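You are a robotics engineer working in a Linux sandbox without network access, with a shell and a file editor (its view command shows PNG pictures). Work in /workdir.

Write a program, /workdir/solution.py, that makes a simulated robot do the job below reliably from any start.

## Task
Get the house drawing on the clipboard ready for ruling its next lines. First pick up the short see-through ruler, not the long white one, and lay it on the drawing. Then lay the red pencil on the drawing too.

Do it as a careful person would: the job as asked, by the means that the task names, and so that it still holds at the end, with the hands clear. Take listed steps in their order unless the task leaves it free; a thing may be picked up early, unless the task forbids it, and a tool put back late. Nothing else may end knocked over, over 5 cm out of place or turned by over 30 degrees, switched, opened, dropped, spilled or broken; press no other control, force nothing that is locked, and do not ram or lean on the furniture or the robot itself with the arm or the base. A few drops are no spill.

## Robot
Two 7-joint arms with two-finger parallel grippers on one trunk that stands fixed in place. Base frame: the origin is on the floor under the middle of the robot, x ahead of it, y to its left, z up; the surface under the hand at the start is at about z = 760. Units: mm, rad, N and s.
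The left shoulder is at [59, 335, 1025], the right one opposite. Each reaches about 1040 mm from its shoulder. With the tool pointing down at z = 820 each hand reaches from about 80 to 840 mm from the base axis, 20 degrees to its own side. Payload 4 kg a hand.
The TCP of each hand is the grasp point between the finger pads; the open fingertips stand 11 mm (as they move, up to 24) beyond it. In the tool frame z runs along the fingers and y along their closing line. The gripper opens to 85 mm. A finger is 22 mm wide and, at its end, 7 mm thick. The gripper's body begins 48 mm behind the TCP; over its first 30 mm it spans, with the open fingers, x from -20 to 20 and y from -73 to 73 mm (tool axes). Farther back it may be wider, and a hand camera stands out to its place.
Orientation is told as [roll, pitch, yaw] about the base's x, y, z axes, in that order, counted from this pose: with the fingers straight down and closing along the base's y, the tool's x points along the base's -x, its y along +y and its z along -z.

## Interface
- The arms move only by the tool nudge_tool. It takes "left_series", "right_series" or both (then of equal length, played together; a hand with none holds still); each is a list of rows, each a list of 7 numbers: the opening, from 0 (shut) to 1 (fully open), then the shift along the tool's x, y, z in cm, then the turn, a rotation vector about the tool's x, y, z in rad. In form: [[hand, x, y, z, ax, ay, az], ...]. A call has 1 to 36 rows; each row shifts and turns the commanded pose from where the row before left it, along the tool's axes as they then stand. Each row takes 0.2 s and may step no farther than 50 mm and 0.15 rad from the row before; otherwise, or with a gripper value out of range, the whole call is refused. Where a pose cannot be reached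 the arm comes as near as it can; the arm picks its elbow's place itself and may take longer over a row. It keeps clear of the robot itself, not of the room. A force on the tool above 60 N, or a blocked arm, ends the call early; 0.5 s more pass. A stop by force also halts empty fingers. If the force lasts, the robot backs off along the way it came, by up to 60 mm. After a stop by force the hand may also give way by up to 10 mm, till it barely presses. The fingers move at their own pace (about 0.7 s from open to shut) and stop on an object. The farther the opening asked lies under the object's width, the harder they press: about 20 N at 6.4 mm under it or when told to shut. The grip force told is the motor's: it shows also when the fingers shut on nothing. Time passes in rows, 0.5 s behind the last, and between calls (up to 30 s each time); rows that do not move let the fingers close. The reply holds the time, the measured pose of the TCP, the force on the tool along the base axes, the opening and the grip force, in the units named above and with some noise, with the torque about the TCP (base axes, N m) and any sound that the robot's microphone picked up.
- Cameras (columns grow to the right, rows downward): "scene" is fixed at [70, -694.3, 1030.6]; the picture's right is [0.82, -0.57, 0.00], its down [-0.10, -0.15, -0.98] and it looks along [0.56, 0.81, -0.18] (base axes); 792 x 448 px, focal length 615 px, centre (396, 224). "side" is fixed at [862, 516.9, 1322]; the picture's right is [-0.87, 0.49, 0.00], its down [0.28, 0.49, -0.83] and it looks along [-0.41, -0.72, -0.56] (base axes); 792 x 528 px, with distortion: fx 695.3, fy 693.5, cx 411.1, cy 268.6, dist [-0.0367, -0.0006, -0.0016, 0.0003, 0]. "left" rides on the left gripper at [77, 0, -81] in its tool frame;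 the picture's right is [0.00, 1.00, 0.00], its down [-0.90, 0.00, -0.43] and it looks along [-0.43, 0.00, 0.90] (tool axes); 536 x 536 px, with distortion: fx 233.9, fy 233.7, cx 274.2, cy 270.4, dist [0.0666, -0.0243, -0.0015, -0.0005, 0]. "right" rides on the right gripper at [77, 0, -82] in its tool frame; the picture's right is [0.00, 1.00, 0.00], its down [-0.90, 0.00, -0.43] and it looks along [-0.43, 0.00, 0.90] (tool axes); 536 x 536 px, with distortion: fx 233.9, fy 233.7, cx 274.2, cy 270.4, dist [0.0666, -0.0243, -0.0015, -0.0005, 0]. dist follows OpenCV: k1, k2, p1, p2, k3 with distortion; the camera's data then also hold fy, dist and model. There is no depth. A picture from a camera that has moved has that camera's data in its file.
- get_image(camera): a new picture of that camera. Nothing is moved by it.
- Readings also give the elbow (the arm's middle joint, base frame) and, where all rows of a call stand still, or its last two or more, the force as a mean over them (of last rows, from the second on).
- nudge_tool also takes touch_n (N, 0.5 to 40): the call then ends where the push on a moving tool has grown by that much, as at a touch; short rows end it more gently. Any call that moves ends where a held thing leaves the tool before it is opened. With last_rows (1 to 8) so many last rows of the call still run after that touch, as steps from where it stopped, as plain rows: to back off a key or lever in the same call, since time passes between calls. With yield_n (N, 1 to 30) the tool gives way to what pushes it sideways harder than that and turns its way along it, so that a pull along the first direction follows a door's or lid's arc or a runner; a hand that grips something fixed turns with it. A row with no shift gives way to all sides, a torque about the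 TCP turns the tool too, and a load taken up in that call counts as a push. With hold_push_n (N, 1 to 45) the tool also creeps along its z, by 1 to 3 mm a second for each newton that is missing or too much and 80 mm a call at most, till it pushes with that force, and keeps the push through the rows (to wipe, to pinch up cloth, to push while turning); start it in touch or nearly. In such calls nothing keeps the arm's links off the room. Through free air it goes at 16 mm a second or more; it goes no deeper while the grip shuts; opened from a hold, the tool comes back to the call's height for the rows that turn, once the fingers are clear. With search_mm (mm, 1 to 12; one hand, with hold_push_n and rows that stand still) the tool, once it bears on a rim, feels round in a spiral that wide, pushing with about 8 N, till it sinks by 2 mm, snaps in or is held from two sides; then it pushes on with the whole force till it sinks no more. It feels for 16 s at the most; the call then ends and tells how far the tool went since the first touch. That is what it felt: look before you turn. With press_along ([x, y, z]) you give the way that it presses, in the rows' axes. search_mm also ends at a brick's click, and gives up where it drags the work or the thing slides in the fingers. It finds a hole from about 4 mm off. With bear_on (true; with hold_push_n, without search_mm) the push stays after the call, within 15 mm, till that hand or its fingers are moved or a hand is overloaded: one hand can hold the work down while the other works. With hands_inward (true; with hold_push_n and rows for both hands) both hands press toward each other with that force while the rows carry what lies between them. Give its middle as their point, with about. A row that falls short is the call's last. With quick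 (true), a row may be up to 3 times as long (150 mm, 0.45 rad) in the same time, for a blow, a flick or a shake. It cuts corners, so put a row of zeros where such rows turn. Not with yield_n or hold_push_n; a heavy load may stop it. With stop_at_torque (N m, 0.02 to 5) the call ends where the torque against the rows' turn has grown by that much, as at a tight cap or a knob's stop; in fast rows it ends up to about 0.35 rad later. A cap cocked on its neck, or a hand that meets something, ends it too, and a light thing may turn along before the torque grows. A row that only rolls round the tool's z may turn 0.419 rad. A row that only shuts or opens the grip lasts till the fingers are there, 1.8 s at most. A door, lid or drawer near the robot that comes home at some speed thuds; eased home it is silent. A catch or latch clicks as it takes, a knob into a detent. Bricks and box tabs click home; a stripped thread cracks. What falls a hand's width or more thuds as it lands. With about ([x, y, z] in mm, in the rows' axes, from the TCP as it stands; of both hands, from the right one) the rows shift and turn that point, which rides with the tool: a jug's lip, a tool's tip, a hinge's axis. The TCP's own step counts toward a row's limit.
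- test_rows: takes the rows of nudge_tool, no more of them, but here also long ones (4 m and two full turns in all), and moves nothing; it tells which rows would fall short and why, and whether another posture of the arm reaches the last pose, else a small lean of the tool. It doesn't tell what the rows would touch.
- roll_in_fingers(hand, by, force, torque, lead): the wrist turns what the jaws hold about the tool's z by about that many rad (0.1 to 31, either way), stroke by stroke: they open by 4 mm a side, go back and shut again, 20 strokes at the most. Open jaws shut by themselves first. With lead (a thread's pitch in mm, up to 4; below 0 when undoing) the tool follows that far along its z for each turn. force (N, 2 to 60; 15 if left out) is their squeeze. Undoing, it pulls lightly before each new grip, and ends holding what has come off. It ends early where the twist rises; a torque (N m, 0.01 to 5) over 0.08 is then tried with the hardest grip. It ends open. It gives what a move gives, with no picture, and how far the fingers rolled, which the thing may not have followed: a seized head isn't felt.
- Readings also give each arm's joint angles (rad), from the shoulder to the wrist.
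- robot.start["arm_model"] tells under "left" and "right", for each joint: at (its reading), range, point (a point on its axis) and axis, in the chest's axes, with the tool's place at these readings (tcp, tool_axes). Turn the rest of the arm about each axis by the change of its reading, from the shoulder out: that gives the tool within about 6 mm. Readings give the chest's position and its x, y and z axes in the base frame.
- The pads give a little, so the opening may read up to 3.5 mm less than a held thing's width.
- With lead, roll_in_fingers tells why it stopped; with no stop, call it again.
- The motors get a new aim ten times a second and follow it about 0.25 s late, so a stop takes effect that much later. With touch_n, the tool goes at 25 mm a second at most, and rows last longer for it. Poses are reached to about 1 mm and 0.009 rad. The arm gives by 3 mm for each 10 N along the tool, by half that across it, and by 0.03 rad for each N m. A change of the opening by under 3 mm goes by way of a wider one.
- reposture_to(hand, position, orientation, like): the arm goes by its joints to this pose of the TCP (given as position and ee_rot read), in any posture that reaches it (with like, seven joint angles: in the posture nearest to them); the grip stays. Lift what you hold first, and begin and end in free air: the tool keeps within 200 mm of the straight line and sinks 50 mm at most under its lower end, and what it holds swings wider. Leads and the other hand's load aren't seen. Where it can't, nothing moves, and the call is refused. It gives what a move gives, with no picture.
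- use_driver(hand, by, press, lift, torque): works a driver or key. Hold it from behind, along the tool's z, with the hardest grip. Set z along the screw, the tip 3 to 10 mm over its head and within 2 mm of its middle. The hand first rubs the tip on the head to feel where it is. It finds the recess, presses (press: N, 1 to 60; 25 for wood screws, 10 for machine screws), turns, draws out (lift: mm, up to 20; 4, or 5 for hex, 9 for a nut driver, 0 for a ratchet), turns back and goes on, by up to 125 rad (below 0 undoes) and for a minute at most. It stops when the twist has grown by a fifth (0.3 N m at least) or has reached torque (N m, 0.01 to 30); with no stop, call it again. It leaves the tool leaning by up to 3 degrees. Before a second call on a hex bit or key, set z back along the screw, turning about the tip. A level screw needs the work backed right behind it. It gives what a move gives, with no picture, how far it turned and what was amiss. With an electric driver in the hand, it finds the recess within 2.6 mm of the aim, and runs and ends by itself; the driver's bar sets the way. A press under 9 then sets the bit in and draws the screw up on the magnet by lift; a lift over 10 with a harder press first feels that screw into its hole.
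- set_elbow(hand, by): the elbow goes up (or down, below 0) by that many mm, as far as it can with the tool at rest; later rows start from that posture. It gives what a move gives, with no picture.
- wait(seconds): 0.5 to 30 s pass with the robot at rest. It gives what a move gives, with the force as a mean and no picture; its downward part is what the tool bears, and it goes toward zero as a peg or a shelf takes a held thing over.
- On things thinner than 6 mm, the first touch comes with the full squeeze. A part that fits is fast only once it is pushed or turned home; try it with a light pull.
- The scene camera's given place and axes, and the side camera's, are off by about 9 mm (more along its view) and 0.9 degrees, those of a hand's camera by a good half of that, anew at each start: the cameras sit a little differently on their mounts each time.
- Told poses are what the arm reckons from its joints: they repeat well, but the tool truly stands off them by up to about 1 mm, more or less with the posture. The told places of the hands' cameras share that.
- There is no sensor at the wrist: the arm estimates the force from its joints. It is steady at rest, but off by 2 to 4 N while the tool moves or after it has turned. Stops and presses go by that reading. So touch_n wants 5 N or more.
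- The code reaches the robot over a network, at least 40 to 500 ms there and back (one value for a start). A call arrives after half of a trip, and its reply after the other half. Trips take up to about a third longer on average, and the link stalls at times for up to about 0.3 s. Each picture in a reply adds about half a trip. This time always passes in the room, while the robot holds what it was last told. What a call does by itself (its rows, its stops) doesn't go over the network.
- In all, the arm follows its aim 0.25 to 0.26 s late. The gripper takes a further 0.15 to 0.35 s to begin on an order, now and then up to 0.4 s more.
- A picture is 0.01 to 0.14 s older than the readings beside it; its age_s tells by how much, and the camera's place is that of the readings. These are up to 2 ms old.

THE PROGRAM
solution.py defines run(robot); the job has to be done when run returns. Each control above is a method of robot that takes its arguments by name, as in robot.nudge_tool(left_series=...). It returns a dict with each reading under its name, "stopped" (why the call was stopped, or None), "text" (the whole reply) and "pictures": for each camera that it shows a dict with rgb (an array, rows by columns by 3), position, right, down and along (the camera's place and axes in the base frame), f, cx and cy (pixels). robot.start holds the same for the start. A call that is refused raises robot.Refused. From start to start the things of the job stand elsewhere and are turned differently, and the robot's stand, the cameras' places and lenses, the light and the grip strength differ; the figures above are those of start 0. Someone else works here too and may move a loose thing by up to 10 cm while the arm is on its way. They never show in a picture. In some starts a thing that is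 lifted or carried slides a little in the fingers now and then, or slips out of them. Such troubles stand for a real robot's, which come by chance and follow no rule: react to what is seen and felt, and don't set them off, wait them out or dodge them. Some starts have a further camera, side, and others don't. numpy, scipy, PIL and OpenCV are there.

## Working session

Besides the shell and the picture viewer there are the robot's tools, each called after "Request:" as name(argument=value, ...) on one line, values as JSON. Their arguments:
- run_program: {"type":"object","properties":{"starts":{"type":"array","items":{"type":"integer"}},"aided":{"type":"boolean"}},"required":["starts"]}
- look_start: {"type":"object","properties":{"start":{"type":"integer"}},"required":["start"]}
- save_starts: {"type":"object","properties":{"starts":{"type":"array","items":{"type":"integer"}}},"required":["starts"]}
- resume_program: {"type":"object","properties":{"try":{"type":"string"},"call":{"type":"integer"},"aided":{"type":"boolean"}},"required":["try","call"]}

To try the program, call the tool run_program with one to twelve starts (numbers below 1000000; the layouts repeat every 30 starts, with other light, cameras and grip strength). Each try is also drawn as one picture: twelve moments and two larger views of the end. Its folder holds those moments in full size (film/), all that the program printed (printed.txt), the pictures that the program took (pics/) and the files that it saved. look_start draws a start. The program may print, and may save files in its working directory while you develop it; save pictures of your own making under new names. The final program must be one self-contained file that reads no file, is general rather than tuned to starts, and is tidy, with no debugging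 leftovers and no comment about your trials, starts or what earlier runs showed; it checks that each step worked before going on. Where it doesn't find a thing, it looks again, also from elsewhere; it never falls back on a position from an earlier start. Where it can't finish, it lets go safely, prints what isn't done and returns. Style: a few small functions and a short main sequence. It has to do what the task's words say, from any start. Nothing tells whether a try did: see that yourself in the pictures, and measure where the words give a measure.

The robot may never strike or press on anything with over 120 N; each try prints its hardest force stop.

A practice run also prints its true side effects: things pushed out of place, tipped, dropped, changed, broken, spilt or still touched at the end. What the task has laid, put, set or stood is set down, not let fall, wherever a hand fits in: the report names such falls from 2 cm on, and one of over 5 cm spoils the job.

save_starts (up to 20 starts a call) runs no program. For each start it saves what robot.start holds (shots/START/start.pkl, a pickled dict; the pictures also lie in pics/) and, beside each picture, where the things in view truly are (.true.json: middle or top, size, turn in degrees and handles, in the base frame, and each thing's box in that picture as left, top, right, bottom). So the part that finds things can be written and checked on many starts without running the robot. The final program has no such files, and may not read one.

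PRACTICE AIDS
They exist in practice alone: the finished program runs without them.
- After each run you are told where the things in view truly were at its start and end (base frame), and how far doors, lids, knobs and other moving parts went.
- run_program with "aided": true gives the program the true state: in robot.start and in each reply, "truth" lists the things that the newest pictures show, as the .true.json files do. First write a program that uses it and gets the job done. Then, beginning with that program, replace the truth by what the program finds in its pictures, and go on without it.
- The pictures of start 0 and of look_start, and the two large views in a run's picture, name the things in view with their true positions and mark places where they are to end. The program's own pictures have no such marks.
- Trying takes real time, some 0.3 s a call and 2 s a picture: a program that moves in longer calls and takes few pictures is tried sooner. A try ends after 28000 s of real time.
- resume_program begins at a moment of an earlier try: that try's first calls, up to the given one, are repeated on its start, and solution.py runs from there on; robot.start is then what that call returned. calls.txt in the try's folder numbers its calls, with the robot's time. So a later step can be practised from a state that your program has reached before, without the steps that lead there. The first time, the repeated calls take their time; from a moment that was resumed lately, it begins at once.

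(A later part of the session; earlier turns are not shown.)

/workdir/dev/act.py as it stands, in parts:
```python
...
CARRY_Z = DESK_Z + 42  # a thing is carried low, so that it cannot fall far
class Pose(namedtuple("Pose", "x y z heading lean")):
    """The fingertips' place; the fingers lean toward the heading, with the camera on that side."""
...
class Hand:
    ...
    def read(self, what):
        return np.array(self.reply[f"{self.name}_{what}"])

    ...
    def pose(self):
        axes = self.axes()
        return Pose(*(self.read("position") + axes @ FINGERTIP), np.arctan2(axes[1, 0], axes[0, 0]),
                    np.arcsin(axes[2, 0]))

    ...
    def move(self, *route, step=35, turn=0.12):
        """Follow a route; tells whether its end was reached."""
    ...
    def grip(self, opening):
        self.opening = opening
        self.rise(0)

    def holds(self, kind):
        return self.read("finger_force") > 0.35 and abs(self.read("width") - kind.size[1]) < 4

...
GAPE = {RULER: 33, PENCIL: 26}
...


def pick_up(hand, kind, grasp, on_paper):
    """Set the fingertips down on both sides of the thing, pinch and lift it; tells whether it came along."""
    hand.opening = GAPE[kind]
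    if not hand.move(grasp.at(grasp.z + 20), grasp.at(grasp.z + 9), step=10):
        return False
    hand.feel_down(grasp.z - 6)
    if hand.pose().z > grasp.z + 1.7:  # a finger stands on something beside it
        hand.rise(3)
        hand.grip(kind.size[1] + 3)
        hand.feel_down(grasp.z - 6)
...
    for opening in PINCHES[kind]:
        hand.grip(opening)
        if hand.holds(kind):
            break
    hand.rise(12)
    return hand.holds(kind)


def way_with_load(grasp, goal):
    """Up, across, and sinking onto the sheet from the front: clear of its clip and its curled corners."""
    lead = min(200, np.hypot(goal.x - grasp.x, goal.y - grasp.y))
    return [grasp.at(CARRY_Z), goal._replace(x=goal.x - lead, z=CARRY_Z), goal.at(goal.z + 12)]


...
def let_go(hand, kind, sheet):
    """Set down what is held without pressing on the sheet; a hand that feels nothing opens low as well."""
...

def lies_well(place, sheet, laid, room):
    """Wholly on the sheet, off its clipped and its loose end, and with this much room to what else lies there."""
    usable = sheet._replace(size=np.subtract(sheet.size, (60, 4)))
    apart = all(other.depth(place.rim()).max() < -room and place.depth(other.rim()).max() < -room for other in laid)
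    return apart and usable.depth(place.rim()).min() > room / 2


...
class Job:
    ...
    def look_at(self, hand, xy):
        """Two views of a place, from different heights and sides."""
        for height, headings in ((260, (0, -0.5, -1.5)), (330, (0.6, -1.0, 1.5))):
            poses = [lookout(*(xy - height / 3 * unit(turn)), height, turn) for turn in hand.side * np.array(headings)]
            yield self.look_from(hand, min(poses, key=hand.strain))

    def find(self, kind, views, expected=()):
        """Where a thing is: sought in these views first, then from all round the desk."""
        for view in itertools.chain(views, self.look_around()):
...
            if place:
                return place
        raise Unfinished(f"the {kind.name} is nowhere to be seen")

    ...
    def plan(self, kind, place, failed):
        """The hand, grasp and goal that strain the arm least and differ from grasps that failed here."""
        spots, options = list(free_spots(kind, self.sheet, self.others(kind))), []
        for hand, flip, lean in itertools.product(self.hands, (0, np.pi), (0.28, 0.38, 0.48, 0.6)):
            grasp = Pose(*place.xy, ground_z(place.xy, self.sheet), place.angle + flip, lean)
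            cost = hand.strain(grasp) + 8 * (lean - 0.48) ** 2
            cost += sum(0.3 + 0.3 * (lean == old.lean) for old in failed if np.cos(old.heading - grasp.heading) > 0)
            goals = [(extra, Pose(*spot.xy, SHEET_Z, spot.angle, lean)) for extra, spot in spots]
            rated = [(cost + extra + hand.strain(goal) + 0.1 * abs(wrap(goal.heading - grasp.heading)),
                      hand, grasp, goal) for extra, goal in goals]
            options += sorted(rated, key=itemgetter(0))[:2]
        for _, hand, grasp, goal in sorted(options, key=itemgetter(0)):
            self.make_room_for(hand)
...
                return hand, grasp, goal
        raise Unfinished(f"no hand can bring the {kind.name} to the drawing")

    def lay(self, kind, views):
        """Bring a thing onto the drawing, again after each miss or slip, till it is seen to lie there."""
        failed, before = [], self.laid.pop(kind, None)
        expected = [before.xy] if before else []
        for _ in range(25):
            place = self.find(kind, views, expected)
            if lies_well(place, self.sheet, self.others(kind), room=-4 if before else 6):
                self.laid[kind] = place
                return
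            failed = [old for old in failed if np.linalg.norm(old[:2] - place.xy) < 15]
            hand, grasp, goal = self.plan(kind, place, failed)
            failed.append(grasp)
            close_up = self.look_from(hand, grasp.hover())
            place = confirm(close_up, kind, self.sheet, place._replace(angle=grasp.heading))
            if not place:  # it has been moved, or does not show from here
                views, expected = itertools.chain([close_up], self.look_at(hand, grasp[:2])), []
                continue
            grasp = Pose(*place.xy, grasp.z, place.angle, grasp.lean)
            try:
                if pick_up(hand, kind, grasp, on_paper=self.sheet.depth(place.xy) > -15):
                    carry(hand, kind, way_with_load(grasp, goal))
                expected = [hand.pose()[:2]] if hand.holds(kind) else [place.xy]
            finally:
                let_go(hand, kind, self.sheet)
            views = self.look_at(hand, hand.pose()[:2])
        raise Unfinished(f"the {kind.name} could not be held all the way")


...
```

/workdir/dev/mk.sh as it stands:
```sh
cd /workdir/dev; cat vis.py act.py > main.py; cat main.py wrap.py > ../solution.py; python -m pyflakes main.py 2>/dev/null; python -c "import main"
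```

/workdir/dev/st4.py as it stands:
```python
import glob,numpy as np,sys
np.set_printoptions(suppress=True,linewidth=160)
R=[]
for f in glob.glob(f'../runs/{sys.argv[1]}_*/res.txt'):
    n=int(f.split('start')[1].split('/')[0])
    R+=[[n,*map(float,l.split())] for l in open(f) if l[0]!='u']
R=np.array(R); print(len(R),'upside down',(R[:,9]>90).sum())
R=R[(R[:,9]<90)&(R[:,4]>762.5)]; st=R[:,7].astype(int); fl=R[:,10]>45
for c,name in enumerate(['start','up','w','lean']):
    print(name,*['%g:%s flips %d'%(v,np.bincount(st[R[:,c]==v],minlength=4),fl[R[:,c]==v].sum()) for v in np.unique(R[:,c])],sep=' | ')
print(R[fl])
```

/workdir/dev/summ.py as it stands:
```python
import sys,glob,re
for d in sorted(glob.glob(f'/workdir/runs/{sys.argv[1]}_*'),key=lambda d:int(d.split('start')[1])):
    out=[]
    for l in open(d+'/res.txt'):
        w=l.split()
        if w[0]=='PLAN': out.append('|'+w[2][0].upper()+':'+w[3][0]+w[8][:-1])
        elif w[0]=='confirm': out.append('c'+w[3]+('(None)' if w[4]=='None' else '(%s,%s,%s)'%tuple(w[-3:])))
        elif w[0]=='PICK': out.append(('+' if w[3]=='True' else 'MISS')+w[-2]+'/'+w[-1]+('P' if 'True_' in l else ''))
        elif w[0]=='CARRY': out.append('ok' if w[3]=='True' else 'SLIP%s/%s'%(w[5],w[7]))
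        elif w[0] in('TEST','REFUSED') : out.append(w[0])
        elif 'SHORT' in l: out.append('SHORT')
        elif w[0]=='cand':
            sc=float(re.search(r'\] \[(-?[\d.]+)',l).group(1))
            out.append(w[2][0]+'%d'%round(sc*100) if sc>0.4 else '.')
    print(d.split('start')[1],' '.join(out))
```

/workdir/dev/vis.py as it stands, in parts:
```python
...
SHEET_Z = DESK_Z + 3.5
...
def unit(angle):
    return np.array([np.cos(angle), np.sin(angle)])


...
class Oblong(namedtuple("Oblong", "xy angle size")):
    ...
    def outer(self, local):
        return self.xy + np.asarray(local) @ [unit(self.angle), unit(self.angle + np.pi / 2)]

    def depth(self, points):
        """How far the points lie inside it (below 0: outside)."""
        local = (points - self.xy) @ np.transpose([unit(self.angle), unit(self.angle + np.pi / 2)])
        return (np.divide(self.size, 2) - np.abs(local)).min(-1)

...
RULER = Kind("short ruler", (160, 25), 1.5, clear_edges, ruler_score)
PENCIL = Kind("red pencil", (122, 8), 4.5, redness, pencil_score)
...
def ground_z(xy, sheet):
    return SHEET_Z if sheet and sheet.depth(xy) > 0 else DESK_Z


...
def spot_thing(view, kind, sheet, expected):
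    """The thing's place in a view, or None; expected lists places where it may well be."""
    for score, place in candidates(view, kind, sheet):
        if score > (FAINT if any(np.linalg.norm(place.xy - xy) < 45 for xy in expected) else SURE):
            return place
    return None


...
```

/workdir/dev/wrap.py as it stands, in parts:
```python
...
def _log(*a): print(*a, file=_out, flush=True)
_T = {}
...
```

Request:
run_program(starts=[23,9,19,20], aided=true)

```text
start 23: the program ran to its end; ended at 992 s after 745 calls; force stops 0; side effects: ruler tipped; picture: runs/022_start23/film.png
truly, at the start (base frame, mm): short ruler middle [543.0, 286.0, 761.0], turned -92.0 degrees; house drawing middle [810.0, 0.0, 764.0], its own corners [[705.0, 148.0, 763.0], [705.0, -147.0, 776.0], [915.0, -148.0, 765.0], [915.0, 148.0, 763.0]], 100% lying open; two B pencil middle [431.0, -10.0, 764.0], turned -61.0 degrees; lamp head middle [750.0, 614.0, 1061.0], turned to 0.0 degrees (shut -25.0, open 20.0)
truly, at the end (base frame, mm): short ruler middle [786.0, 31.0, 772.0], turned 177.0 degrees; house drawing middle [821.0, 8.0, 767.0], its own corners [[708.0, 147.0, 772.0], [723.0, -136.0, 771.0], [930.0, -136.0, 772.0], [916.0, 161.0, 763.0]], 98% lying open; two B pencil middle [431.0, -10.0, 764.0], turned -61.0 degrees; clipboard middle [815.0, 25.0, 764.0], turned -89.0 degrees; wire clip middle [814.0, 139.0, 766.0], turned to 0.4 degrees (shut -1.0, open 75.0); long ruler middle [988.0, 10.0, 761.0], turned 88.0 degrees; art brush middle [1050.0, -20.0, 765.0], turned -87.0 degrees; pencil pot middle [857.0, 307.0, 810.0], turned -90.0 degrees; scrap paper sheet middle [836.0, -259.0, 760.0], its own corners [[688.0, -154.0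, 760.0], [688.0, -364.0, 760.0], [985.0, -364.0, 760.0], [985.0, -154.0, 760.0]], 100% lying open; ink pad middle [1092.0, 190.0, 767.0], turned -90.0 degrees; sponge middle [1150.0, 20.0, 776.0]; eraser middle [720.0, -440.0, 766.0], turned -20.0 degrees; ink pad lid middle [1165.0, 190.0, 777.0], turned to 172.0 degrees (shut 0.0, open 172.0); tumbler middle [1135.0, -200.0, 806.0], turned -90.0 degrees; broad set square middle [1023.0, 369.0, 761.0], turned -82.0 degrees; hard pencil middle [750.0, -500.0, 764.0], turned -8.0 degrees
truly, parts that move: lamp head turns from -25 (shut) to 20 (open) degrees: 0 at the start, 0 to 0 on the way, 0 at the end; wire clip turns from -1 (shut) to 75 (open) degrees: 0.4 at the start, 0.3 to 0.5 on the way, 0.4 at the end; lamp switch turns from -10 (shut) to 10 (open) degrees: 10 at the start, 10 to 10 on the way, 10 at the end; ink pad lid turns from 0 (shut) to 172 (open) degrees: 172 at the start, 172 to 172 on the way, 172 at the end

start 9: the program ran to its end; ended at 965 s after 766 calls; force stops 0; side effects: none; picture: runs/022_start9/film.png
truly, at the start (base frame, mm): short ruler middle [554.0, 352.0, 761.0], turned -8.0 degrees; house drawing middle [760.0, 50.0, 764.0], its own corners [[655.0, 198.0, 763.0], [655.0, -97.0, 776.0], [865.0, -99.0, 765.0], [865.0, 198.0, 763.0]], 100% lying open; two B pencil middle [428.0, -10.0, 764.0], turned -176.0 degrees; wire clip middle [765.0, 188.0, 766.0], turned to 0.4 degrees (shut -1.0, open 75.0); pencil pot middle [807.0, 357.0, 810.0], turned -90.0 degrees
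truly, at the end (base frame, mm): short ruler middle [726.0, 64.0, 769.0], turned 0.0 degrees; house drawing middle [786.0, 45.0, 769.0], its own corners [[684.0, 189.0, 774.0], [680.0, -94.0, 764.0], [886.0, -105.0, 764.0], [887.0, 191.0, 774.0]], 97% lying open; two B pencil middle [428.0, -10.0, 764.0], turned -176.0 degrees; clipboard middle [783.0, 56.0, 765.0], turned -91.0 degrees; wire clip middle [787.0, 171.0, 766.0], turned to 0.4 degrees (shut -1.0, open 75.0); long ruler middle [938.0, 60.0, 761.0], turned 88.0 degrees; art brush middle [1000.0, 30.0, 765.0], turned -87.0 degrees; scrap paper sheet middle [783.0, -212.0, 760.0], its own corners [[637.0, -102.0, 760.0], [631.0, -312.0, 760.0], [928.0, -321.0, 760.0], [934.0, -111.0, 760.0]], 100% lying open; pencil pot middle [807.0, 357.0, 810.0], turned -90.0 degrees; eraser middle [670.0, -390.0, 766.0], turned -20.0 degrees; hard pencil middle [700.0, -450.0, 764.0], turned -8.0 degrees; soft pencil middle [695.0, -485.0, 764.0], turned 3.0 degrees; broad set square middle [973.0, 419.0, 761.0], turned -82.0 degrees; colour pencil middle [900.0, -350.0, 764.0], turned -2.0 degrees
truly, parts that move: wire clip turns from -1 (shut) to 75 (open) degrees: 0.4 at the start, 0.4 to 0.7 on the way, 0.4 at the end; lamp switch turns from -10 (shut) to 10 (open) degrees: 10 at the start, 10 to 10 on the way, 10 at the end; lamp head turns from -25 (shut) to 20 (open) degrees: 0 at the start, 0 to 0 on the way, 0 at the end; ink pad lid turns from 0 (shut) to 172 (open) degrees: 172 at the start, 172 to 172 on the way, 172 at the end

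start 19: the program ran to its end; ended at 1057 s after 768 calls; force stops 0; side effects: ruler tipped; picture: runs/022_start19/film.png
truly, at the start (base frame, mm): short ruler middle [372.0, 90.0, 761.0], turned -89.0 degrees; house drawing middle [760.0, 0.0, 764.0], its own corners [[655.0, 148.0, 763.0], [655.0, -147.0, 776.0], [865.0, -149.0, 765.0], [865.0, 148.0, 763.0]], 100% lying open; two B pencil middle [400.0, -274.0, 764.0], turned 89.0 degrees; wire clip middle [765.0, 138.0, 766.0], turned to 0.4 degrees (shut -1.0, open 75.0); instrument drawer middle [547.0, 0.0, 659.0], slid to 0.0 (shut 0.0, open 320.0); clipboard middle [764.0, 23.0, 764.0], turned -90.0 degrees; pencil pot middle [807.0, 307.0, 810.0], turned -90.0 degrees; pencil drawer middle [547.0, 407.0, 659.0], slid to 0.0 (shut 0.0, open 320.0); eraser middle [670.0, -440.0, 766.0], turned -20.0 degrees; hard pencil middle [700.0, -500.0, 764.0], turned -8.0 degrees; soft pencil middle [695.0, -535.0, 764.0], turned 3.0 degrees; scrap paper sheet middle [785.0, -256.0, 760.0], its own corners [[637.0, -149.0, 760.0], [635.0, -359.0, 760.0], [932.0, -362.0, 760.0], [934.0, -152.0, 760.0]], 100% lying open
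truly, at the end (base frame, mm): short ruler middle [709.0, 30.0, 775.0], turned 1.0 degrees; house drawing middle [767.0, 18.0, 776.0], its own corners [[661.0, 158.0, 768.0], [670.0, -126.0, 767.0], [875.0, -123.0, 789.0], [863.0, 165.0, 781.0]], 95% lying open; two B pencil middle [400.0, -274.0, 764.0], turned 89.0 degrees; clipboard middle [762.0, 33.0, 765.0], turned -89.0 degrees; wire clip middle [761.0, 148.0, 766.0], turned to 0.4 degrees (shut -1.0, open 75.0); long ruler middle [938.0, 10.0, 761.0], turned 88.0 degrees; instrument drawer middle [547.0, 0.0, 659.0], slid to 0.0 (shut 0.0, open 320.0); pencil pot middle [807.0, 307.0, 810.0], turned -90.0 degrees; art brush middle [1000.0, -20.0, 765.0], turned -87.0 degrees; scrap paper sheet middle [788.0, -263.0, 760.0], its own corners [[643.0, -153.0, 760.0], [635.0, -363.0, 760.0], [932.0, -374.0, 760.0], [940.0, -164.0, 760.0]], 100% lying open; ink pad middle [1042.0, 190.0, 767.0], turned -90.0 degrees; eraser middle [670.0, -440.0, 766.0], turned -20.0 degrees; sponge middle [1100.0, 20.0, 776.0]; hard pencil middle [700.0, -500.0, 764.0], turned -8.0 degrees; soft pencil middle [695.0, -535.0, 764.0], turned 3.0 degrees; broad set square middle [973.0, 369.0, 761.0], turned -82.0 degrees
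truly, parts that move: wire clip turns from -1 (shut) to 75 (open) degrees: 0.4 at the start, 0.4 to 0.5 on the way, 0.4 at the end; instrument drawer slides from 0 (shut) to 320 (open) mm: 0 at the start, 0 to 0 on the way, 0 at the end; pencil drawer slides from 0 (shut) to 320 (open) mm: 0 at the start, 0 to 0 on the way, 0 at the end; lamp head turns from -25 (shut) to 20 (open) degrees: 0 at the start, 0 to 0 on the way, 0 at the end; lamp switch turns from -10 (shut) to 10 (open) degrees: 10 at the start, 10 to 10 on the way, 10 at the end; ink pad lid turns from 0 (shut) to 172 (open) degrees: 172 at the start, 172 to 172 on the way, 172 at the end

start 20: the program ran to its end; ended at 888 s after 751 calls; force stops 0; side effects: ruler tipped; picture: runs/022_start20/film.png
truly, at the start (base frame, mm): short ruler middle [531.0, 165.0, 761.0], turned 5.0 degrees; house drawing middle [760.0, -50.0, 764.0], its own corners [[655.0, 98.0, 763.0], [655.0, -197.0, 776.0], [865.0, -198.0, 765.0], [865.0, 98.0, 763.0]], 100% lying open; two B pencil middle [509.0, -12.0, 764.0], turned 110.0 degrees; lamp head middle [700.0, 564.0, 1061.0], turned to 0.0 degrees (shut -25.0, open 20.0); pencil pot middle [807.0, 257.0, 810.0], turned -90.0 degrees; wire clip middle [765.0, 88.0, 766.0], turned to 0.4 degrees (shut -1.0, open 75.0); lamp switch middle [668.0, 557.0, 793.0], turned to 10.0 degrees (shut -10.0, open 10.0)
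truly, at the end (base frame, mm): short ruler middle [732.0, -32.0, 774.0], turned 13.0 degrees; house drawing middle [769.0, -31.0, 773.0], its own corners [[665.0, 107.0, 787.0], [667.0, -170.0, 794.0], [877.0, -175.0, 786.0], [856.0, 119.0, 763.0]], 93% lying open; two B pencil middle [509.0, -12.0, 764.0], turned 110.0 degrees; clipboard middle [762.0, -18.0, 764.0], turned -90.0 degrees; wire clip middle [764.0, 96.0, 766.0], turned to 0.5 degrees (shut -1.0, open 75.0); long ruler middle [938.0, -40.0, 761.0], turned 88.0 degrees; art brush middle [1000.0, -70.0, 765.0], turned -87.0 degrees; scrap paper sheet middle [787.0, -313.0, 760.0], its own corners [[638.0, -209.0, 760.0], [640.0, -419.0, 760.0], [937.0, -416.0, 760.0], [935.0, -206.0, 760.0]], 100% lying open; pencil pot middle [807.0, 257.0, 810.0], turned -90.0 degrees; eraser middle [670.0, -490.0, 766.0], turned -20.0 degrees; broad set square middle [973.0, 319.0, 761.0], turned -82.0 degrees; hard pencil middle [700.0, -550.0, 764.0], turned -8.0 degrees
truly, parts that move: lamp head turns from -25 (shut) to 20 (open) degrees: 0 at the start, 0 to 0 on the way, 0 at the end; wire clip turns from -1 (shut) to 75 (open) degrees: 0.4 at the start, 0.3 to 5.6 on the way, 0.5 at the end; lamp switch turns from -10 (shut) to 10 (open) degrees: 10 at the start, 10 to 10 on the way, 10 at the end; ink pad lid turns from 0 (shut) to 172 (open) degrees: 172 at the start, 172 to 172 on the way, 172 at the end
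```

```bash
cd /workdir/dev; python st4.py 022
```

```text
279 upside down 189
start | 9:[ 5  8  4 52] flips 0 | 19:[0 1 0 2] flips 1 | 20:[0 4 2 4] flips 1 | 23:[1 1 0 0] flips 2
up | -1.2:[ 2  5  1 10] flips 1 | -0.5:[ 1  4  4 15] flips 0 | 0:[ 1  3  0 15] flips 1 | 0.4:[ 2  2  1 18] flips 2
w | 22.1:[ 5  4  1 30] flips 1 | 23:[ 1 10  5 28] flips 3
lean | 0.2:[ 4  4  2 22] flips 2 | 0.48:[ 0  6  3 18] flips 0 | 0.7:[ 2  4  1 18] flips 2
[[ 23.    0.4  23.    0.7 763.   20.3   0.3   0.    0.2   0.  179.    0.  775. ]
 [ 23.   -1.2  22.1   0.7 763.   21.1   2.2   1.    0.   89.  166.    2.  793. ]
 [ 19.    0.   23.    0.2 764.1  23.6   0.2   3.    0.7   0.  179.    1.  775. ]
 [ 20.    0.4  23.    0.2 764.2  23.1   0.4   1.    0.    0.  180.    7.  775. ]]
```

```bash
cd /workdir/dev
python - <<'E'
a=open('act.py').read(); v=open('vis.py').read()
def rep(s,old,new):
    assert s.count(old)==1,(s.count(old),old)
    return s.replace(old,new)
v=rep(v,'''expected lists places where it may well be."""''','''expected is a spot that it should cover, or None."""''')
v=rep(v,'any(np.linalg.norm(place.xy - xy) < 45 for xy in expected)','expected is not None and place.depth(expected) > -12')
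a=rep(a,'expected=()','expected=None')
a=rep(a,'''def pick_up(hand''','''def grasp_for(kind, place, sheet, lean):
    """A grasp at the middle. Pinched on paper the ruler may turn over, so an end that sticks out is preferred."""
    spots = [place.outer((along, 0)) for along in sorted(range(-72, 73, 4), key=abs)]
    xy = next((xy for xy in spots if kind is RULER and sheet.depth(xy) < -16), place.xy)
    return Pose(*xy, ground_z(xy, sheet), place.angle, lean)


def pick_up(hand''')
a=rep(a,'''def lies_well(place, sheet, laid, room):
    """Wholly on the sheet, off its clipped and its loose end, and with this much room to what else lies there."""
    usable = sheet._replace(size=np.subtract(sheet.size, (60, 4)))
''','''def bring(hand, kind, grasp, goal, sheet):
    """One go at moving a thing; gives the spot where it should be now, or None if it slipped out on the way."""
    try:
        if not pick_up(hand, kind, grasp, on_paper=sheet.depth(grasp[:2]) > -15):
            return grasp[:2]
        carry(hand, kind, way_with_load(grasp, goal))
        return hand.pose()[:2] if hand.holds(kind) else None
    finally:
        let_go(hand, kind, sheet)


def lies_well(place, sheet, laid, room, overhang=0):
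    """On the sheet, off its clipped and its loose end, and with this much room to what else lies there."""
    usable = sheet._replace(size=np.add(sheet.size, (-60, 2 * overhang - 4)))
''')
a=rep(a,'''            grasp = Pose(*place.xy, ground_z(place.xy, self.sheet), place.angle + flip, lean)
''','''            grasp = grasp_for(kind, place._replace(angle=place.angle + flip), self.sheet, lean)
            held_at = ((grasp[:2] - place.xy) @ unit(grasp.heading), 0)
''')
a=rep(a,'Pose(*spot.xy, SHEET_Z','Pose(*spot.outer(held_at), SHEET_Z')
a=rep(a,'expected = [before.xy] if before else []','expected, slack = (before.xy, 10) if before else (None, 0)')
a=rep(a,'room=-4 if before else 6)','6 - slack, OVERHANG[kind])')
a=rep(a,'''PINCHES = {RULER: (23.0, 22.1), PENCIL: (0,)}
''','''PINCHES = {RULER: (23.0, 22.1), PENCIL: (0,)}
OVERHANG = {RULER: 30, PENCIL: 0}  # how far an end may stick out over the sheet's side
''')
a=rep(a,'np.linalg.norm(old[:2] - place.xy) < 15]','place.depth(old[:2]) > -5]')
a=rep(a,'self.look_at(hand, grasp[:2])), []','self.look_at(hand, grasp[:2])), None')
i=a.index('            grasp = Pose(*place.xy, grasp.z, place.angle, grasp.lean)'); j=a.index('            views = self.look_at(hand, hand.pose()[:2])')
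a=a[:i]+'''            expected = bring(hand, kind, grasp_for(kind, place, self.sheet, grasp.lean), goal, self.sheet)
'''+a[j:]
open('act.py','w').write(a); open('vis.py','w').write(v)
E
cat > drop.py <<'E'
_carry2 = carry
_rng = None
_left = {}
def carry(hand, kind, route):
    global _rng
    if _rng is None: _rng = np.random.default_rng(int(abs(hand.robot.start['left_position'][0]) * 10))
    todo = _left.setdefault(kind, list(_rng.permutation(np.linspace(60, 120, 7 if kind is RULER else 2)) + _rng.uniform(-5, 5)))
    _carry2(hand, kind, route)
    _log('   truth', _T['short ruler'])
    if not todo or not hand.holds(kind): return
    s = todo.pop(0); goal = route[-1]
    hand.move(goal._replace(x=goal.x - s, z=goal.z + (CARRY_Z - goal.z) * min(1, s / 200)), step=12); w = hand.opening
    hand.grip(kind.size[1] + 6); hand.grip(w)
    if kind is RULER: hand.move(goal, step=12)
    _log('CARRY', kind.name, False, 'went forced of %.0f' % s)
E
sh mk.sh; cat drop.py >> ../solution.py
```

```text
(no output)
```

Request:
run_program(starts=[23,9,20,38], aided=true)

```text
start 23: the program ran to its end; ended at 468 s after 271 calls; force stops 0; side effects: none; picture: runs/023_start23/film.png
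truly, at the start (base frame, mm): short ruler middle [543.0, 286.0, 761.0], turned -92.0 degrees; house drawing middle [810.0, 0.0, 764.0], its own corners [[705.0, 148.0, 763.0], [705.0, -147.0, 776.0], [915.0, -148.0, 765.0], [915.0, 148.0, 763.0]], 100% lying open; two B pencil middle [431.0, -10.0, 764.0], turned -61.0 degrees; lamp head middle [750.0, 614.0, 1061.0], turned to 0.0 degrees (shut -25.0, open 20.0)
truly, at the end (base frame, mm): short ruler middle [807.0, 19.0, 764.0], turned 166.0 degrees; house drawing middle [810.0, 1.0, 764.0], its own corners [[705.0, 149.0, 763.0], [705.0, -146.0, 775.0], [915.0, -148.0, 765.0], [915.0, 149.0, 763.0]], 100% lying open; two B pencil middle [808.0, -39.0, 767.0], turned -179.0 degrees; eraser middle [720.0, -440.0, 766.0], turned -20.0 degrees; hard pencil middle [750.0, -500.0, 764.0], turned -8.0 degrees; lamp head middle [750.0, 614.0, 1061.0], turned to 0.0 degrees (shut -25.0, open 20.0)
truly, parts that move: lamp head turns from -25 (shut) to 20 (open) degrees: 0 at the start, 0 to 0 on the way, 0 at the end; wire clip turns from -1 (shut) to 75 (open) degrees: 0.4 at the start, 0.4 to 0.4 on the way, 0.4 at the end; lamp switch turns from -10 (shut) to 10 (open) degrees: 10 at the start, 10 to 10 on the way, 10 at the end; ink pad lid turns from 0 (shut) to 172 (open) degrees: 172 at the start, 172 to 172 on the way, 172 at the end

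start 9: the program ran to its end; ended at 448 s after 268 calls; force stops 0; side effects: none; picture: runs/023_start9/film.png
truly, at the start (base frame, mm): short ruler middle [554.0, 352.0, 761.0], turned -8.0 degrees; house drawing middle [760.0, 50.0, 764.0], its own corners [[655.0, 198.0, 763.0], [655.0, -97.0, 776.0], [865.0, -99.0, 765.0], [865.0, 198.0, 763.0]], 100% lying open; two B pencil middle [428.0, -10.0, 764.0], turned -176.0 degrees; wire clip middle [765.0, 188.0, 766.0], turned to 0.4 degrees (shut -1.0, open 75.0); pencil pot middle [807.0, 357.0, 810.0], turned -90.0 degrees
truly, at the end (base frame, mm): short ruler middle [752.0, 71.0, 764.0], turned -4.0 degrees; house drawing middle [760.0, 50.0, 764.0], its own corners [[655.0, 199.0, 763.0], [656.0, -97.0, 775.0], [865.0, -98.0, 765.0], [865.0, 199.0, 763.0]], 100% lying open; two B pencil middle [756.0, 21.0, 767.0], turned -180.0 degrees; eraser middle [670.0, -390.0, 766.0], turned -20.0 degrees; hard pencil middle [700.0, -450.0, 764.0], turned -8.0 degrees; soft pencil middle [695.0, -485.0, 764.0], turned 3.0 degrees; wire clip middle [765.0, 188.0, 766.0], turned to 0.4 degrees (shut -1.0, open 75.0); pencil pot middle [807.0, 357.0, 810.0], turned -90.0 degrees
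truly, parts that move: wire clip turns from -1 (shut) to 75 (open) degrees: 0.4 at the start, 0.4 to 0.4 on the way, 0.4 at the end; lamp switch turns from -10 (shut) to 10 (open) degrees: 10 at the start, 10 to 10 on the way, 10 at the end; lamp head turns from -25 (shut) to 20 (open) degrees: 0 at the start, 0 to 0 on the way, 0 at the end

start 20: the program ran to its end; ended at 519 s after 319 calls; force stops 0; side effects: short ruler was let fall 2 cm into its place; picture: runs/023_start20/film.png
truly, at the start (base frame, mm): short ruler middle [531.0, 165.0, 761.0], turned 5.0 degrees; house drawing middle [760.0, -50.0, 764.0], its own corners [[655.0, 98.0, 763.0], [655.0, -197.0, 776.0], [865.0, -198.0, 765.0], [865.0, 98.0, 763.0]], 100% lying open; two B pencil middle [509.0, -12.0, 764.0], turned 110.0 degrees; lamp head middle [700.0, 564.0, 1061.0], turned to 0.0 degrees (shut -25.0, open 20.0); pencil pot middle [807.0, 257.0, 810.0], turned -90.0 degrees; wire clip middle [765.0, 88.0, 766.0], turned to 0.4 degrees (shut -1.0, open 75.0); lamp switch middle [668.0, 557.0, 793.0], turned to 10.0 degrees (shut -10.0, open 10.0)
truly, at the end (base frame, mm): short ruler middle [736.0, -29.0, 764.0], turned 1.0 degrees; house drawing middle [760.0, -50.0, 764.0], its own corners [[655.0, 99.0, 763.0], [655.0, -197.0, 775.0], [865.0, -198.0, 765.0], [865.0, 99.0, 763.0]], 100% lying open; two B pencil middle [756.0, -76.0, 767.0], turned -179.0 degrees; lamp head middle [700.0, 564.0, 1061.0], turned to 0.0 degrees (shut -25.0, open 20.0); eraser middle [670.0, -490.0, 766.0], turned -20.0 degrees; lamp switch middle [668.0, 557.0, 793.0], turned to 10.0 degrees (shut -10.0, open 10.0); hard pencil middle [700.0, -550.0, 764.0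], turned -8.0 degrees; scrap paper sheet middle [785.0, -306.0, 760.0], its own corners [[637.0, -199.0, 760.0], [635.0, -409.0, 760.0], [932.0, -412.0, 760.0], [934.0, -202.0, 760.0]], 100% lying open; drawing lamp middle [700.0, 585.0, 922.0], turned -90.0 degrees; pencil pot middle [807.0, 257.0, 810.0], turned -90.0 degrees
truly, parts that move: lamp head turns from -25 (shut) to 20 (open) degrees: 0 at the start, 0 to 0 on the way, 0 at the end; wire clip turns from -1 (shut) to 75 (open) degrees: 0.4 at the start, 0.4 to 0.4 on the way, 0.4 at the end; lamp switch turns from -10 (shut) to 10 (open) degrees: 10 at the start, 10 to 10 on the way, 10 at the end

start 38: the program ran to its end; ended at 570 s after 349 calls; force stops 0; side effects: none; picture: runs/023_start38/film.png
truly, at the start (base frame, mm): short ruler middle [483.0, 318.0, 761.0], turned -91.0 degrees; house drawing middle [810.0, 0.0, 764.0], its own corners [[705.0, 148.0, 763.0], [705.0, -147.0, 776.0], [915.0, -149.0, 765.0], [915.0, 148.0, 763.0]], 100% lying open; two B pencil middle [486.0, -350.0, 764.0], turned -144.0 degrees; wire clip middle [815.0, 138.0, 766.0], turned to 0.4 degrees (shut -1.0, open 75.0); instrument drawer middle [597.0, 0.0, 659.0], slid to 0.0 (shut 0.0, open 320.0); clipboard middle [814.0, 23.0, 764.0], turned -90.0 degrees; pencil pot middle [857.0, 307.0, 810.0], turned -90.0 degrees; pencil drawer middle [597.0, 407.0, 659.0], slid to 0.0 (shut 0.0, open 320.0)
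truly, at the end (base frame, mm): short ruler middle [810.0, 21.0, 764.0], turned -179.0 degrees; house drawing middle [810.0, 1.0, 764.0], its own corners [[705.0, 149.0, 763.0], [706.0, -146.0, 775.0], [915.0, -148.0, 765.0], [915.0, 149.0, 763.0]], 100% lying open; two B pencil middle [809.0, -28.0, 767.0], turned -180.0 degrees; pencil drawer middle [597.0, 407.0, 659.0], slid to 0.0 (shut 0.0, open 320.0); eraser drawer middle [597.0, -407.0, 659.0], slid to 0.0 (shut 0.0, open 320.0); eraser middle [720.0, -440.0, 766.0], turned -20.0 degrees; hard pencil middle [750.0, -500.0, 764.0], turned -8.0 degrees; lamp head middle [750.0, 614.0, 1061.0], turned to 0.0 degrees (shut -25.0, open 20.0)
truly, parts that move: wire clip turns from -1 (shut) to 75 (open) degrees: 0.4 at the start, 0.4 to 0.4 on the way, 0.4 at the end; instrument drawer slides from 0 (shut) to 320 (open) mm: 0 at the start, 0 to 0 on the way, 0 at the end; pencil drawer slides from 0 (shut) to 320 (open) mm: 0 at the start, 0 to 0 on the way, 0 at the end; eraser drawer slides from 0 (shut) to 320 (open) mm: 0 at the start, 0 to 0 on the way, 0 at the end; lamp switch turns from -10 (shut) to 10 (open) degrees: 10 at the start, 10 to 10 on the way, 10 at the end; lamp head turns from -25 (shut) to 20 (open) degrees: 0 at the start, 0 to 0 on the way, 0 at the end; ink pad lid turns from 0 (shut) to 172 (open) degrees: 172 at the start, 172 to 172 on the way, 172 at the end
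```

```bash
cd /workdir/dev; python summ.py 023; cat ../runs/023*/printed.txt; grep -h "truth" ../runs/023_start{23,9}/res.txt | sed "s/.*'centre': //; s/'size[^]]*\], //" | cut -c1-90
```

```text
9 d96 . r97 |R:l0.48 c0.99(-0.6,-1.0,-0.0) +24.1/1.2 ok SLIPforced/86 r67 |R:l0.48 c0.96(-0.3,-1.0,0.0) +25.2/7.3 ok SLIPforced/106 r75 |R:l0.6 c0.65(-1.5,-2.2,-0.8) +25.2/6.7 ok SLIPforced/116 r64 |R:l0.38 c0.67(0.2,-1.0,-1.0) +25.2/6.2 ok SLIPforced/66 r83 |R:l0.48 c0.95(0.6,-1.1,0.0) +25.2/7.4 ok SLIPforced/96 r95 |R:l0.38 c0.97(-0.2,-1.4,-0.2) +25.2/7.1 ok SLIPforced/76 r94 |R:l0.28 c0.96(-0.3,-1.2,0.0) +25.2/7.1 ok SLIPforced/56 r94 |R:l0.6 c0.96(-0.6,-1.4,0.0) +25.2/6.5 ok r98 d94 r96 p77 |P:l0.48 c0.95(None) p95 |P:l0.6 c0.94(-3.0,-0.0,0.7) +8.2/38.6 ok SLIPforced/57 p92 |P:l0.48 c0.92(-2.3,-0.2,0.7) +8.2/38.8P ok SLIPforced/117 p92 |P:l0.6 c0.94(-2.9,-0.6,-0.3) +8.2/39.5P ok p91 d92 r95 d93 p85
20 d90 . r97 |R:l0.48 c1.0(-0.1,-0.7,0.0) MISS23.7/0.1 r98 |R:l0.6 c0.99(-0.5,-0.8,0.0) +23.9/2.3 ok SLIPforced/117 r56 |R:r0.48 c0.89(1.6,-1.0,-1.0) +25.2/5.2 ok SLIPforced/107 r53 r83 |R:r0.6 c0.76(1.4,-0.4,-1.0) +25.2/3.2 ok SLIPforced/57 r96 |R:r0.38 c0.96(-0.1,0.0,0.5) +25.2/4.5 SLIP1/55 r93 |R:r0.48 c0.95(0.7,0.6,0.0) +25.2/4.7 ok SLIPforced/97 r94 |R:r0.6 c0.97(1.1,-0.1,0.0) +25.2/4.9 SLIP1/99 r69 |R:r0.38 c0.67(2.6,-1.1,-0.8) +25.2/5.1 ok SLIPforced/77 r89 |R:r0.28 c0.97(0.2,-0.2,0.0) +25.2/3.5 ok SLIPforced/87 r94 |R:r0.48 c0.96(0.1,-0.5,-0.5) +25.2/4.3 SLIP90/91 r100 d94 r77 p45 p80 |P:r0.48 c0.97(None) p97 |P:r0.6 c0.96(-3.5,-0.9,1.0) MISS8.1/0.1 p94 |P:l0.6 c0.96(-3.9,0.2,-0.2) +8.1/24.0 ok SLIPforced/60 p95 |P:r0.48 c0.92(-3.4,-0.7,0.5) +8.1/23.6P ok SLIPforced/120 p92 |P:r0.6 c0.92(-5.0,-0.9,-0.2) +8.1/24.4P ok p88 d95 r77 d95 p93
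23 d96 . r92 |R:l0.6 c0.96(0.8,0.7,0.7) +24.2/2.1 ok SLIPforced/63 r80 |R:l0.48 c0.92(-0.1,1.8,-0.7) +25.4/5.2 ok SLIPforced/113 r86 |R:l0.6 c0.65(-0.8,2.3,-1.0) +25.4/7.4 ok SLIPforced/103 r61 |R:l0.6 c0.61(0.8,1.2,-0.7) +25.4/5.7 ok SLIPforced/83 r80 |R:l0.48 c0.95(0.5,2.4,-0.5) +25.4/6.4 ok SLIPforced/93 r87 |R:l0.38 c0.96(0.4,1.4,-0.5) +25.4/6.5 ok SLIPforced/73 r91 |R:l0.38 c0.9(0.3,1.6,-0.2) +25.4/7.7 ok SLIPforced/123 r72 |R:l0.6 c0.72(-1.4,1.4,-0.5) +25.4/4.8 ok r98 d96 r98 p53 p68 |P:l0.6 c0.96(None) p96 |P:r0.6 c0.96(-3.2,0.8,-1.0) +8.2/36.9 ok SLIPforced/64 p89 |P:r0.6 c0.91(-2.6,-0.3,0.3) +8.2/37.3P ok SLIPforced/124 p92 |P:r0.48 c0.93(-2.9,-0.5,-0.3) +8.2/36.8 ok p91 d92 r97 d94 p93
38 d92 . r96 |R:l0.6 c0.98(1.0,1.6,-0.0) +24.0/2.5 ok SLIPforced/113 r50 r88 |R:l0.6 c0.68(0.0,1.2,-1.0) +25.3/4.5 ok SLIPforced/93 r67 |R:l0.48 c0.96(-0.8,1.4,-1.0) +25.3/3.9 SLIP1/96 r89 |R:l0.6 c0.92(-0.7,1.3,-0.2) +25.3/4.8 ok SLIPforced/83 r79 |R:l0.48 c0.96(-0.6,1.6,-1.0) +25.3/4.3 ok SLIPforced/63 r94 |R:l0.38 c0.97(-1.2,1.4,-0.5) +25.3/3.8 ok SLIPforced/123 r72 |R:l0.6 c0.72(-0.2,1.6,-1.2) +25.3/3.4 ok SLIPforced/73 r74 |R:l0.38 c0.97(-1.7,1.0,0.3) +25.3/4.8 ok SLIPforced/103 r81 |R:l0.48 c0.9(-0.9,0.5,-0.2) +25.3/5.4 SLIP2/105 r64 |R:l0.6 c0.95(-1.8,0.4,-0.0) +25.3/4.0 ok r98 d94 r94 . . . . p91 |P:r0.48 c0.95(-1.6,-0.2,0.3) +8.0/19.9 SLIP309/456 p95 |P:r0.6 c0.94(-2.8,-2.1,0.7) +8.0/19.5 SLIP2/242 p95 |P:r0.6 c0.95(-2.8,-1.3,1.0) +8.0/19.6 ok SLIPforced/57 p91 |P:r0.6 c0.93(-2.3,-0.9,0.5) +8.0/20.3P ok SLIPforced/117 p93 |P:r0.48 c0.94(-2.7,-0.5,0.0) +8.0/20.0P ok p90 d91 r93 d91 p93
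[812.0, 22.0, 776.0], 'yaw': 180.0, 'tilt': 0, 'foot_top_z': [775.0, 777.0]}
[809.0, 22.0, 779.0], 'yaw': -179.0, 'tilt': 0, 'foot_top_z': [778.0, 780.0]}
[808.0, 22.0, 779.0], 'yaw': -178.0, 'tilt': 2, 'foot_top_z': [775.0, 782.0]}
[809.0, 22.0, 781.0], 'yaw': -179.0, 'tilt': 2, 'foot_top_z': [776.0, 785.0]}
[811.0, 23.0, 780.0], 'yaw': -178.0, 'tilt': 0, 'foot_top_z': [778.0, 781.0]}
[810.0, 22.0, 779.0], 'yaw': 166.0, 'tilt': 0, 'foot_top_z': [777.0, 780.0]}
[808.0, 22.0, 780.0], 'yaw': 166.0, 'tilt': 0, 'foot_top_z': [778.0, 781.0]}
[809.0, 21.0, 779.0], 'yaw': 166.0, 'tilt': 2, 'foot_top_z': [775.0, 782.0]}
[809.0, 21.0, 764.0], 'yaw': 166.0, 'tilt': 0, 'foot_top_z': [763.0, 765.0]}
[807.0, 18.0, 764.0], 'yaw': 165.0, 'tilt': 0, 'foot_top_z': [763.0, 765.0]}
[807.0, 18.0, 764.0], 'yaw': 165.0, 'tilt': 0, 'foot_top_z': [763.0, 765.0]}
[760.0, 72.0, 775.0], 'yaw': 0.0, 'tilt': 0, 'foot_top_z': [773.0, 776.0]}
[761.0, 73.0, 778.0], 'yaw': 2.0, 'tilt': 0, 'foot_top_z': [777.0, 780.0]}
[761.0, 73.0, 779.0], 'yaw': 2.0, 'tilt': 3, 'foot_top_z': [774.0, 784.0]}
[760.0, 73.0, 779.0], 'yaw': 1.0, 'tilt': 2, 'foot_top_z': [775.0, 783.0]}
[759.0, 72.0, 779.0], 'yaw': 0.0, 'tilt': 0, 'foot_top_z': [778.0, 780.0]}
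[761.0, 74.0, 778.0], 'yaw': 2.0, 'tilt': 0, 'foot_top_z': [777.0, 779.0]}
[762.0, 73.0, 780.0], 'yaw': 2.0, 'tilt': 0, 'foot_top_z': [779.0, 781.0]}
[761.0, 73.0, 778.0], 'yaw': 1.0, 'tilt': 0, 'foot_top_z': [777.0, 780.0]}
[761.0, 73.0, 764.0], 'yaw': 1.0, 'tilt': 0, 'foot_top_z': [763.0, 765.0]}
[753.0, 70.0, 764.0], 'yaw': -4.0, 'tilt': 0, 'foot_top_z': [763.0, 765.0]}
[753.0, 71.0, 764.0], 'yaw': -4.0, 'tilt': 0, 'foot_top_z': [763.0, 765.0]}
```

```bash
cd /workdir/dev; sh mk.sh; sed -n '/picking up and laying down/,$p' main.py; awk 'length>120' main.py
```

```text
# ---------------------------------------------------------------- picking up and laying down

# The opening on the way down, and those to try for a hold. The thin, bevelled ruler takes only
# a light pinch: under a hard one the fingers ride up over its edges.
GAPE = {RULER: 33, PENCIL: 26}
PINCHES = {RULER: (23.0, 22.1), PENCIL: (0,)}
OVERHANG = {RULER: 30, PENCIL: 0}  # how far an end may stick out over the sheet's side


def grasp_for(kind, place, sheet, lean):
    """A grasp at the middle. Pinched on paper the ruler may turn over, so an end that sticks out is preferred."""
    spots = [place.outer((along, 0)) for along in sorted(range(-72, 73, 4), key=abs)]
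    xy = next((xy for xy in spots if kind is RULER and sheet.depth(xy) < -16), place.xy)
    return Pose(*xy, ground_z(xy, sheet), place.angle, lean)


def pick_up(hand, kind, grasp, on_paper):
    """Set the fingertips down on both sides of the thing, pinch and lift it; tells whether it came along."""
    hand.opening = GAPE[kind]
    if not hand.move(grasp.at(grasp.z + 20), grasp.at(grasp.z + 9), step=10):
        return False
    hand.feel_down(grasp.z - 6)
    if hand.pose().z > grasp.z + 1.7:  # a finger stands on something beside it
        hand.rise(3)
        hand.grip(kind.size[1] + 3)
        hand.feel_down(grasp.z - 6)
    hand.rise(1.2 if kind is PENCIL else 0.4 if on_paper else -0.1)  # fingers that press on paper crease it
    for opening in PINCHES[kind]:
        hand.grip(opening)
        if hand.holds(kind):
            break
    hand.rise(12)
    return hand.holds(kind)


def way_with_load(grasp, goal):
    """Up, across, and sinking onto the sheet from the front: clear of its clip and its curled corners."""
    lead = min(200, np.hypot(goal.x - grasp.x, goal.y - grasp.y))
    return [grasp.at(CARRY_Z), goal._replace(x=goal.x - lead, z=CARRY_Z), goal.at(goal.z + 12)]


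def carry(hand, kind, route):
    for pose in route:
        for _ in range(3):
            if not hand.holds(kind) or hand.move(pose, step=12, turn=0.1):
                break


def let_go(hand, kind, sheet):
    """Set down what is held without pressing on the sheet; a hand that feels nothing opens low as well."""
    low = ground_z(hand.pose()[:2], sheet) + (3.2 if hand.holds(kind) else 12)
    for _ in range(2):
        if hand.pose().z > low + 2:
            hand.feel_down(low)
    hand.grip(GAPE[kind])
    hand.rise(50, 6)
    hand.grip(FULLY_OPEN)


def bring(hand, kind, grasp, goal, sheet):
    """One go at moving a thing; gives the spot where it should be now, or None if it slipped out on the way."""
    try:
        if not pick_up(hand, kind, grasp, on_paper=sheet.depth(grasp[:2]) > -15):
            return grasp[:2]
        carry(hand, kind, way_with_load(grasp, goal))
        return hand.pose()[:2] if hand.holds(kind) else None
    finally:
        let_go(hand, kind, sheet)


def lies_well(place, sheet, laid, room, overhang=0):
    """On the sheet, off its clipped and its loose end, and with this much room to what else lies there."""
    usable = sheet._replace(size=np.add(sheet.size, (-60, 2 * overhang - 4)))
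    apart = all(other.depth(place.rim()).max() < -room and place.depth(other.rim()).max() < -room for other in laid)
    return apart and usable.depth(place.rim()).min() > room / 2


def free_spots(kind, sheet, laid):
    """The best free places on the sheet, with their costs: across it and just beside its middle."""
    best, spots = -25 if laid else 25, []
    for along, across, turn in itertools.product(range(-85, 86, 10), range(-50, 51, 25), np.radians(range(0, 360, 15))):
        cost = np.hypot(along - best, across) / 40 + 0.4 * abs(np.cos(turn))
        spots.append((cost, Oblong(sheet.outer((along, across)), sheet.angle + turn, kind.size)))
    free = (spot for spot in sorted(spots, key=itemgetter(0)) if lies_well(spot[1], sheet, laid, room=22))
    return list(itertools.islice(free, 120))


class Unfinished(Exception):
    """The job cannot go on."""


class Job:
    """The two hands, the drawing and the things already laid on it."""

    # x, y toward the hand's own side, height, heading toward that side
    LOOKOUTS = [(450, 320, 350, 0), (470, 330, 330, -1.5), (620, 70, 340, 0), (470, 80, 330, -1.5),
                (430, 230, 330, 1.2), (520, 220, 260, -0.3), (520, 0, 260, -0.3), (660, 0, 280, -0.4)]

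    def __init__(self, robot):
        self.hands = [Hand(robot, "left"), Hand(robot, "right")]
        self.sheet, self.laid = None, {}

    def make_room_for(self, hand):
        for other in self.hands:
            if other is not hand:
                other.park()

    def look_from(self, hand, pose):
        self.make_room_for(hand)
        hand.move(*hand.way_to(pose))
        return hand.look()

    def calibrate(self):
        """Fit both cameras' mounts; gives the views that served for it."""
        views = []
        for hand in self.hands:
            hand.unwind()
        for hand in reversed(self.hands):
            pictures = [hand.robot.start["pictures"][hand.name]]
            for pose in (hand.rest, lookout(620, 70 * hand.side, 340, 0)):
                pictures.append(self.look_from(hand, pose).picture)
            hand.mount = fit_mount(pictures)
            views += [View(picture, hand.mount) for picture in pictures]
        return views[::-1]

    def look_around(self):
        for (x, y, height, heading), hand in itertools.product(self.LOOKOUTS, self.hands):
            yield self.look_from(hand, lookout(x, y * hand.side, height, heading * hand.side))

    def look_at(self, hand, xy):
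        """Two views of a place, from different heights and sides."""
        for height, headings in ((260, (0, -0.5, -1.5)), (330, (0.6, -1.0, 1.5))):
            poses = [lookout(*(xy - height / 3 * unit(turn)), height, turn) for turn in hand.side * np.array(headings)]
            yield self.look_from(hand, min(poses, key=hand.strain))

    def find(self, kind, views, expected=None):
        """Where a thing is: sought in these views first, then from all round the desk."""
        for view in itertools.chain(views, self.look_around()):
            place = spot_drawing(view) if kind is SHEET else spot_thing(view, kind, self.sheet, expected)
            if place:
                return place
        raise Unfinished(f"the {kind.name} is nowhere to be seen")

    def survey(self):
        """Look at the drawing afresh, in case it has shifted; gives views of what lies on it."""
        hand = min(self.hands, key=lambda hand: hand.resting)
        view = self.look_from(hand, lookout(*(self.sheet.xy - (110, 0)), 300, 0))
        self.sheet = self.find(SHEET, [view])
        return itertools.chain([view], self.look_at(hand, self.sheet.xy))

    def others(self, kind):
        return [place for other, place in self.laid.items() if other is not kind]

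    def plan(self, kind, place, failed):
        """The hand, grasp and goal that strain the arm least and differ from grasps that failed here."""
        spots, options = list(free_spots(kind, self.sheet, self.others(kind))), []
        for hand, flip, lean in itertools.product(self.hands, (0, np.pi), (0.28, 0.38, 0.48, 0.6)):
            grasp = grasp_for(kind, place._replace(angle=place.angle + flip), self.sheet, lean)
            held_at = ((grasp[:2] - place.xy) @ unit(grasp.heading), 0)
            cost = hand.strain(grasp) + 8 * (lean - 0.48) ** 2
            cost += sum(0.3 + 0.3 * (lean == old.lean) for old in failed if np.cos(old.heading - grasp.heading) > 0)
            goals = [(extra, Pose(*spot.outer(held_at), SHEET_Z, spot.angle, lean)) for extra, spot in spots]
            rated = [(cost + extra + hand.strain(goal) + 0.1 * abs(wrap(goal.heading - grasp.heading)),
                      hand, grasp, goal) for extra, goal in goals]
            options += sorted(rated, key=itemgetter(0))[:2]
        for _, hand, grasp, goal in sorted(options, key=itemgetter(0)):
            self.make_room_for(hand)
            if hand.can_follow([*hand.way_to(grasp.hover()), grasp, *way_with_load(grasp, goal), goal]):
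                return hand, grasp, goal
        raise Unfinished(f"no hand can bring the {kind.name} to the drawing")

    def lay(self, kind, views):
        """Bring a thing onto the drawing, again after each miss or slip, till it is seen to lie there."""
        failed, before = [], self.laid.pop(kind, None)
        expected, slack = (before.xy, 10) if before else (None, 0)
        for _ in range(25):
            place = self.find(kind, views, expected)
            if lies_well(place, self.sheet, self.others(kind), 6 - slack, OVERHANG[kind]):
                self.laid[kind] = place
                return
            failed = [old for old in failed if place.depth(old[:2]) > -5]
            hand, grasp, goal = self.plan(kind, place, failed)
            failed.append(grasp)
            close_up = self.look_from(hand, grasp.hover())
            place = confirm(close_up, kind, self.sheet, place._replace(angle=grasp.heading))
            if not place:  # it has been moved, or does not show from here
                views, expected = itertools.chain([close_up], self.look_at(hand, grasp[:2])), None
                continue
            expected = bring(hand, kind, grasp_for(kind, place, self.sheet, grasp.lean), goal, self.sheet)
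            views = self.look_at(hand, hand.pose()[:2])
        raise Unfinished(f"the {kind.name} could not be held all the way")


def run(robot):
    job = Job(robot)
    try:
        views = job.calibrate()
        job.sheet = job.find(SHEET, views)
        for kind in (RULER, PENCIL):
            job.lay(kind, views)
            for done in list(job.laid):
                job.lay(done, job.survey())
    except (Unfinished, robot.Refused) as trouble:
        left = [f"laying the {kind.name} on the drawing" for kind in (RULER, PENCIL) if kind not in job.laid]
        print(f"Not done: {', '.join(left + ['the last check'])} ({trouble}).")
    for hand in job.hands:
        hand.park()
```

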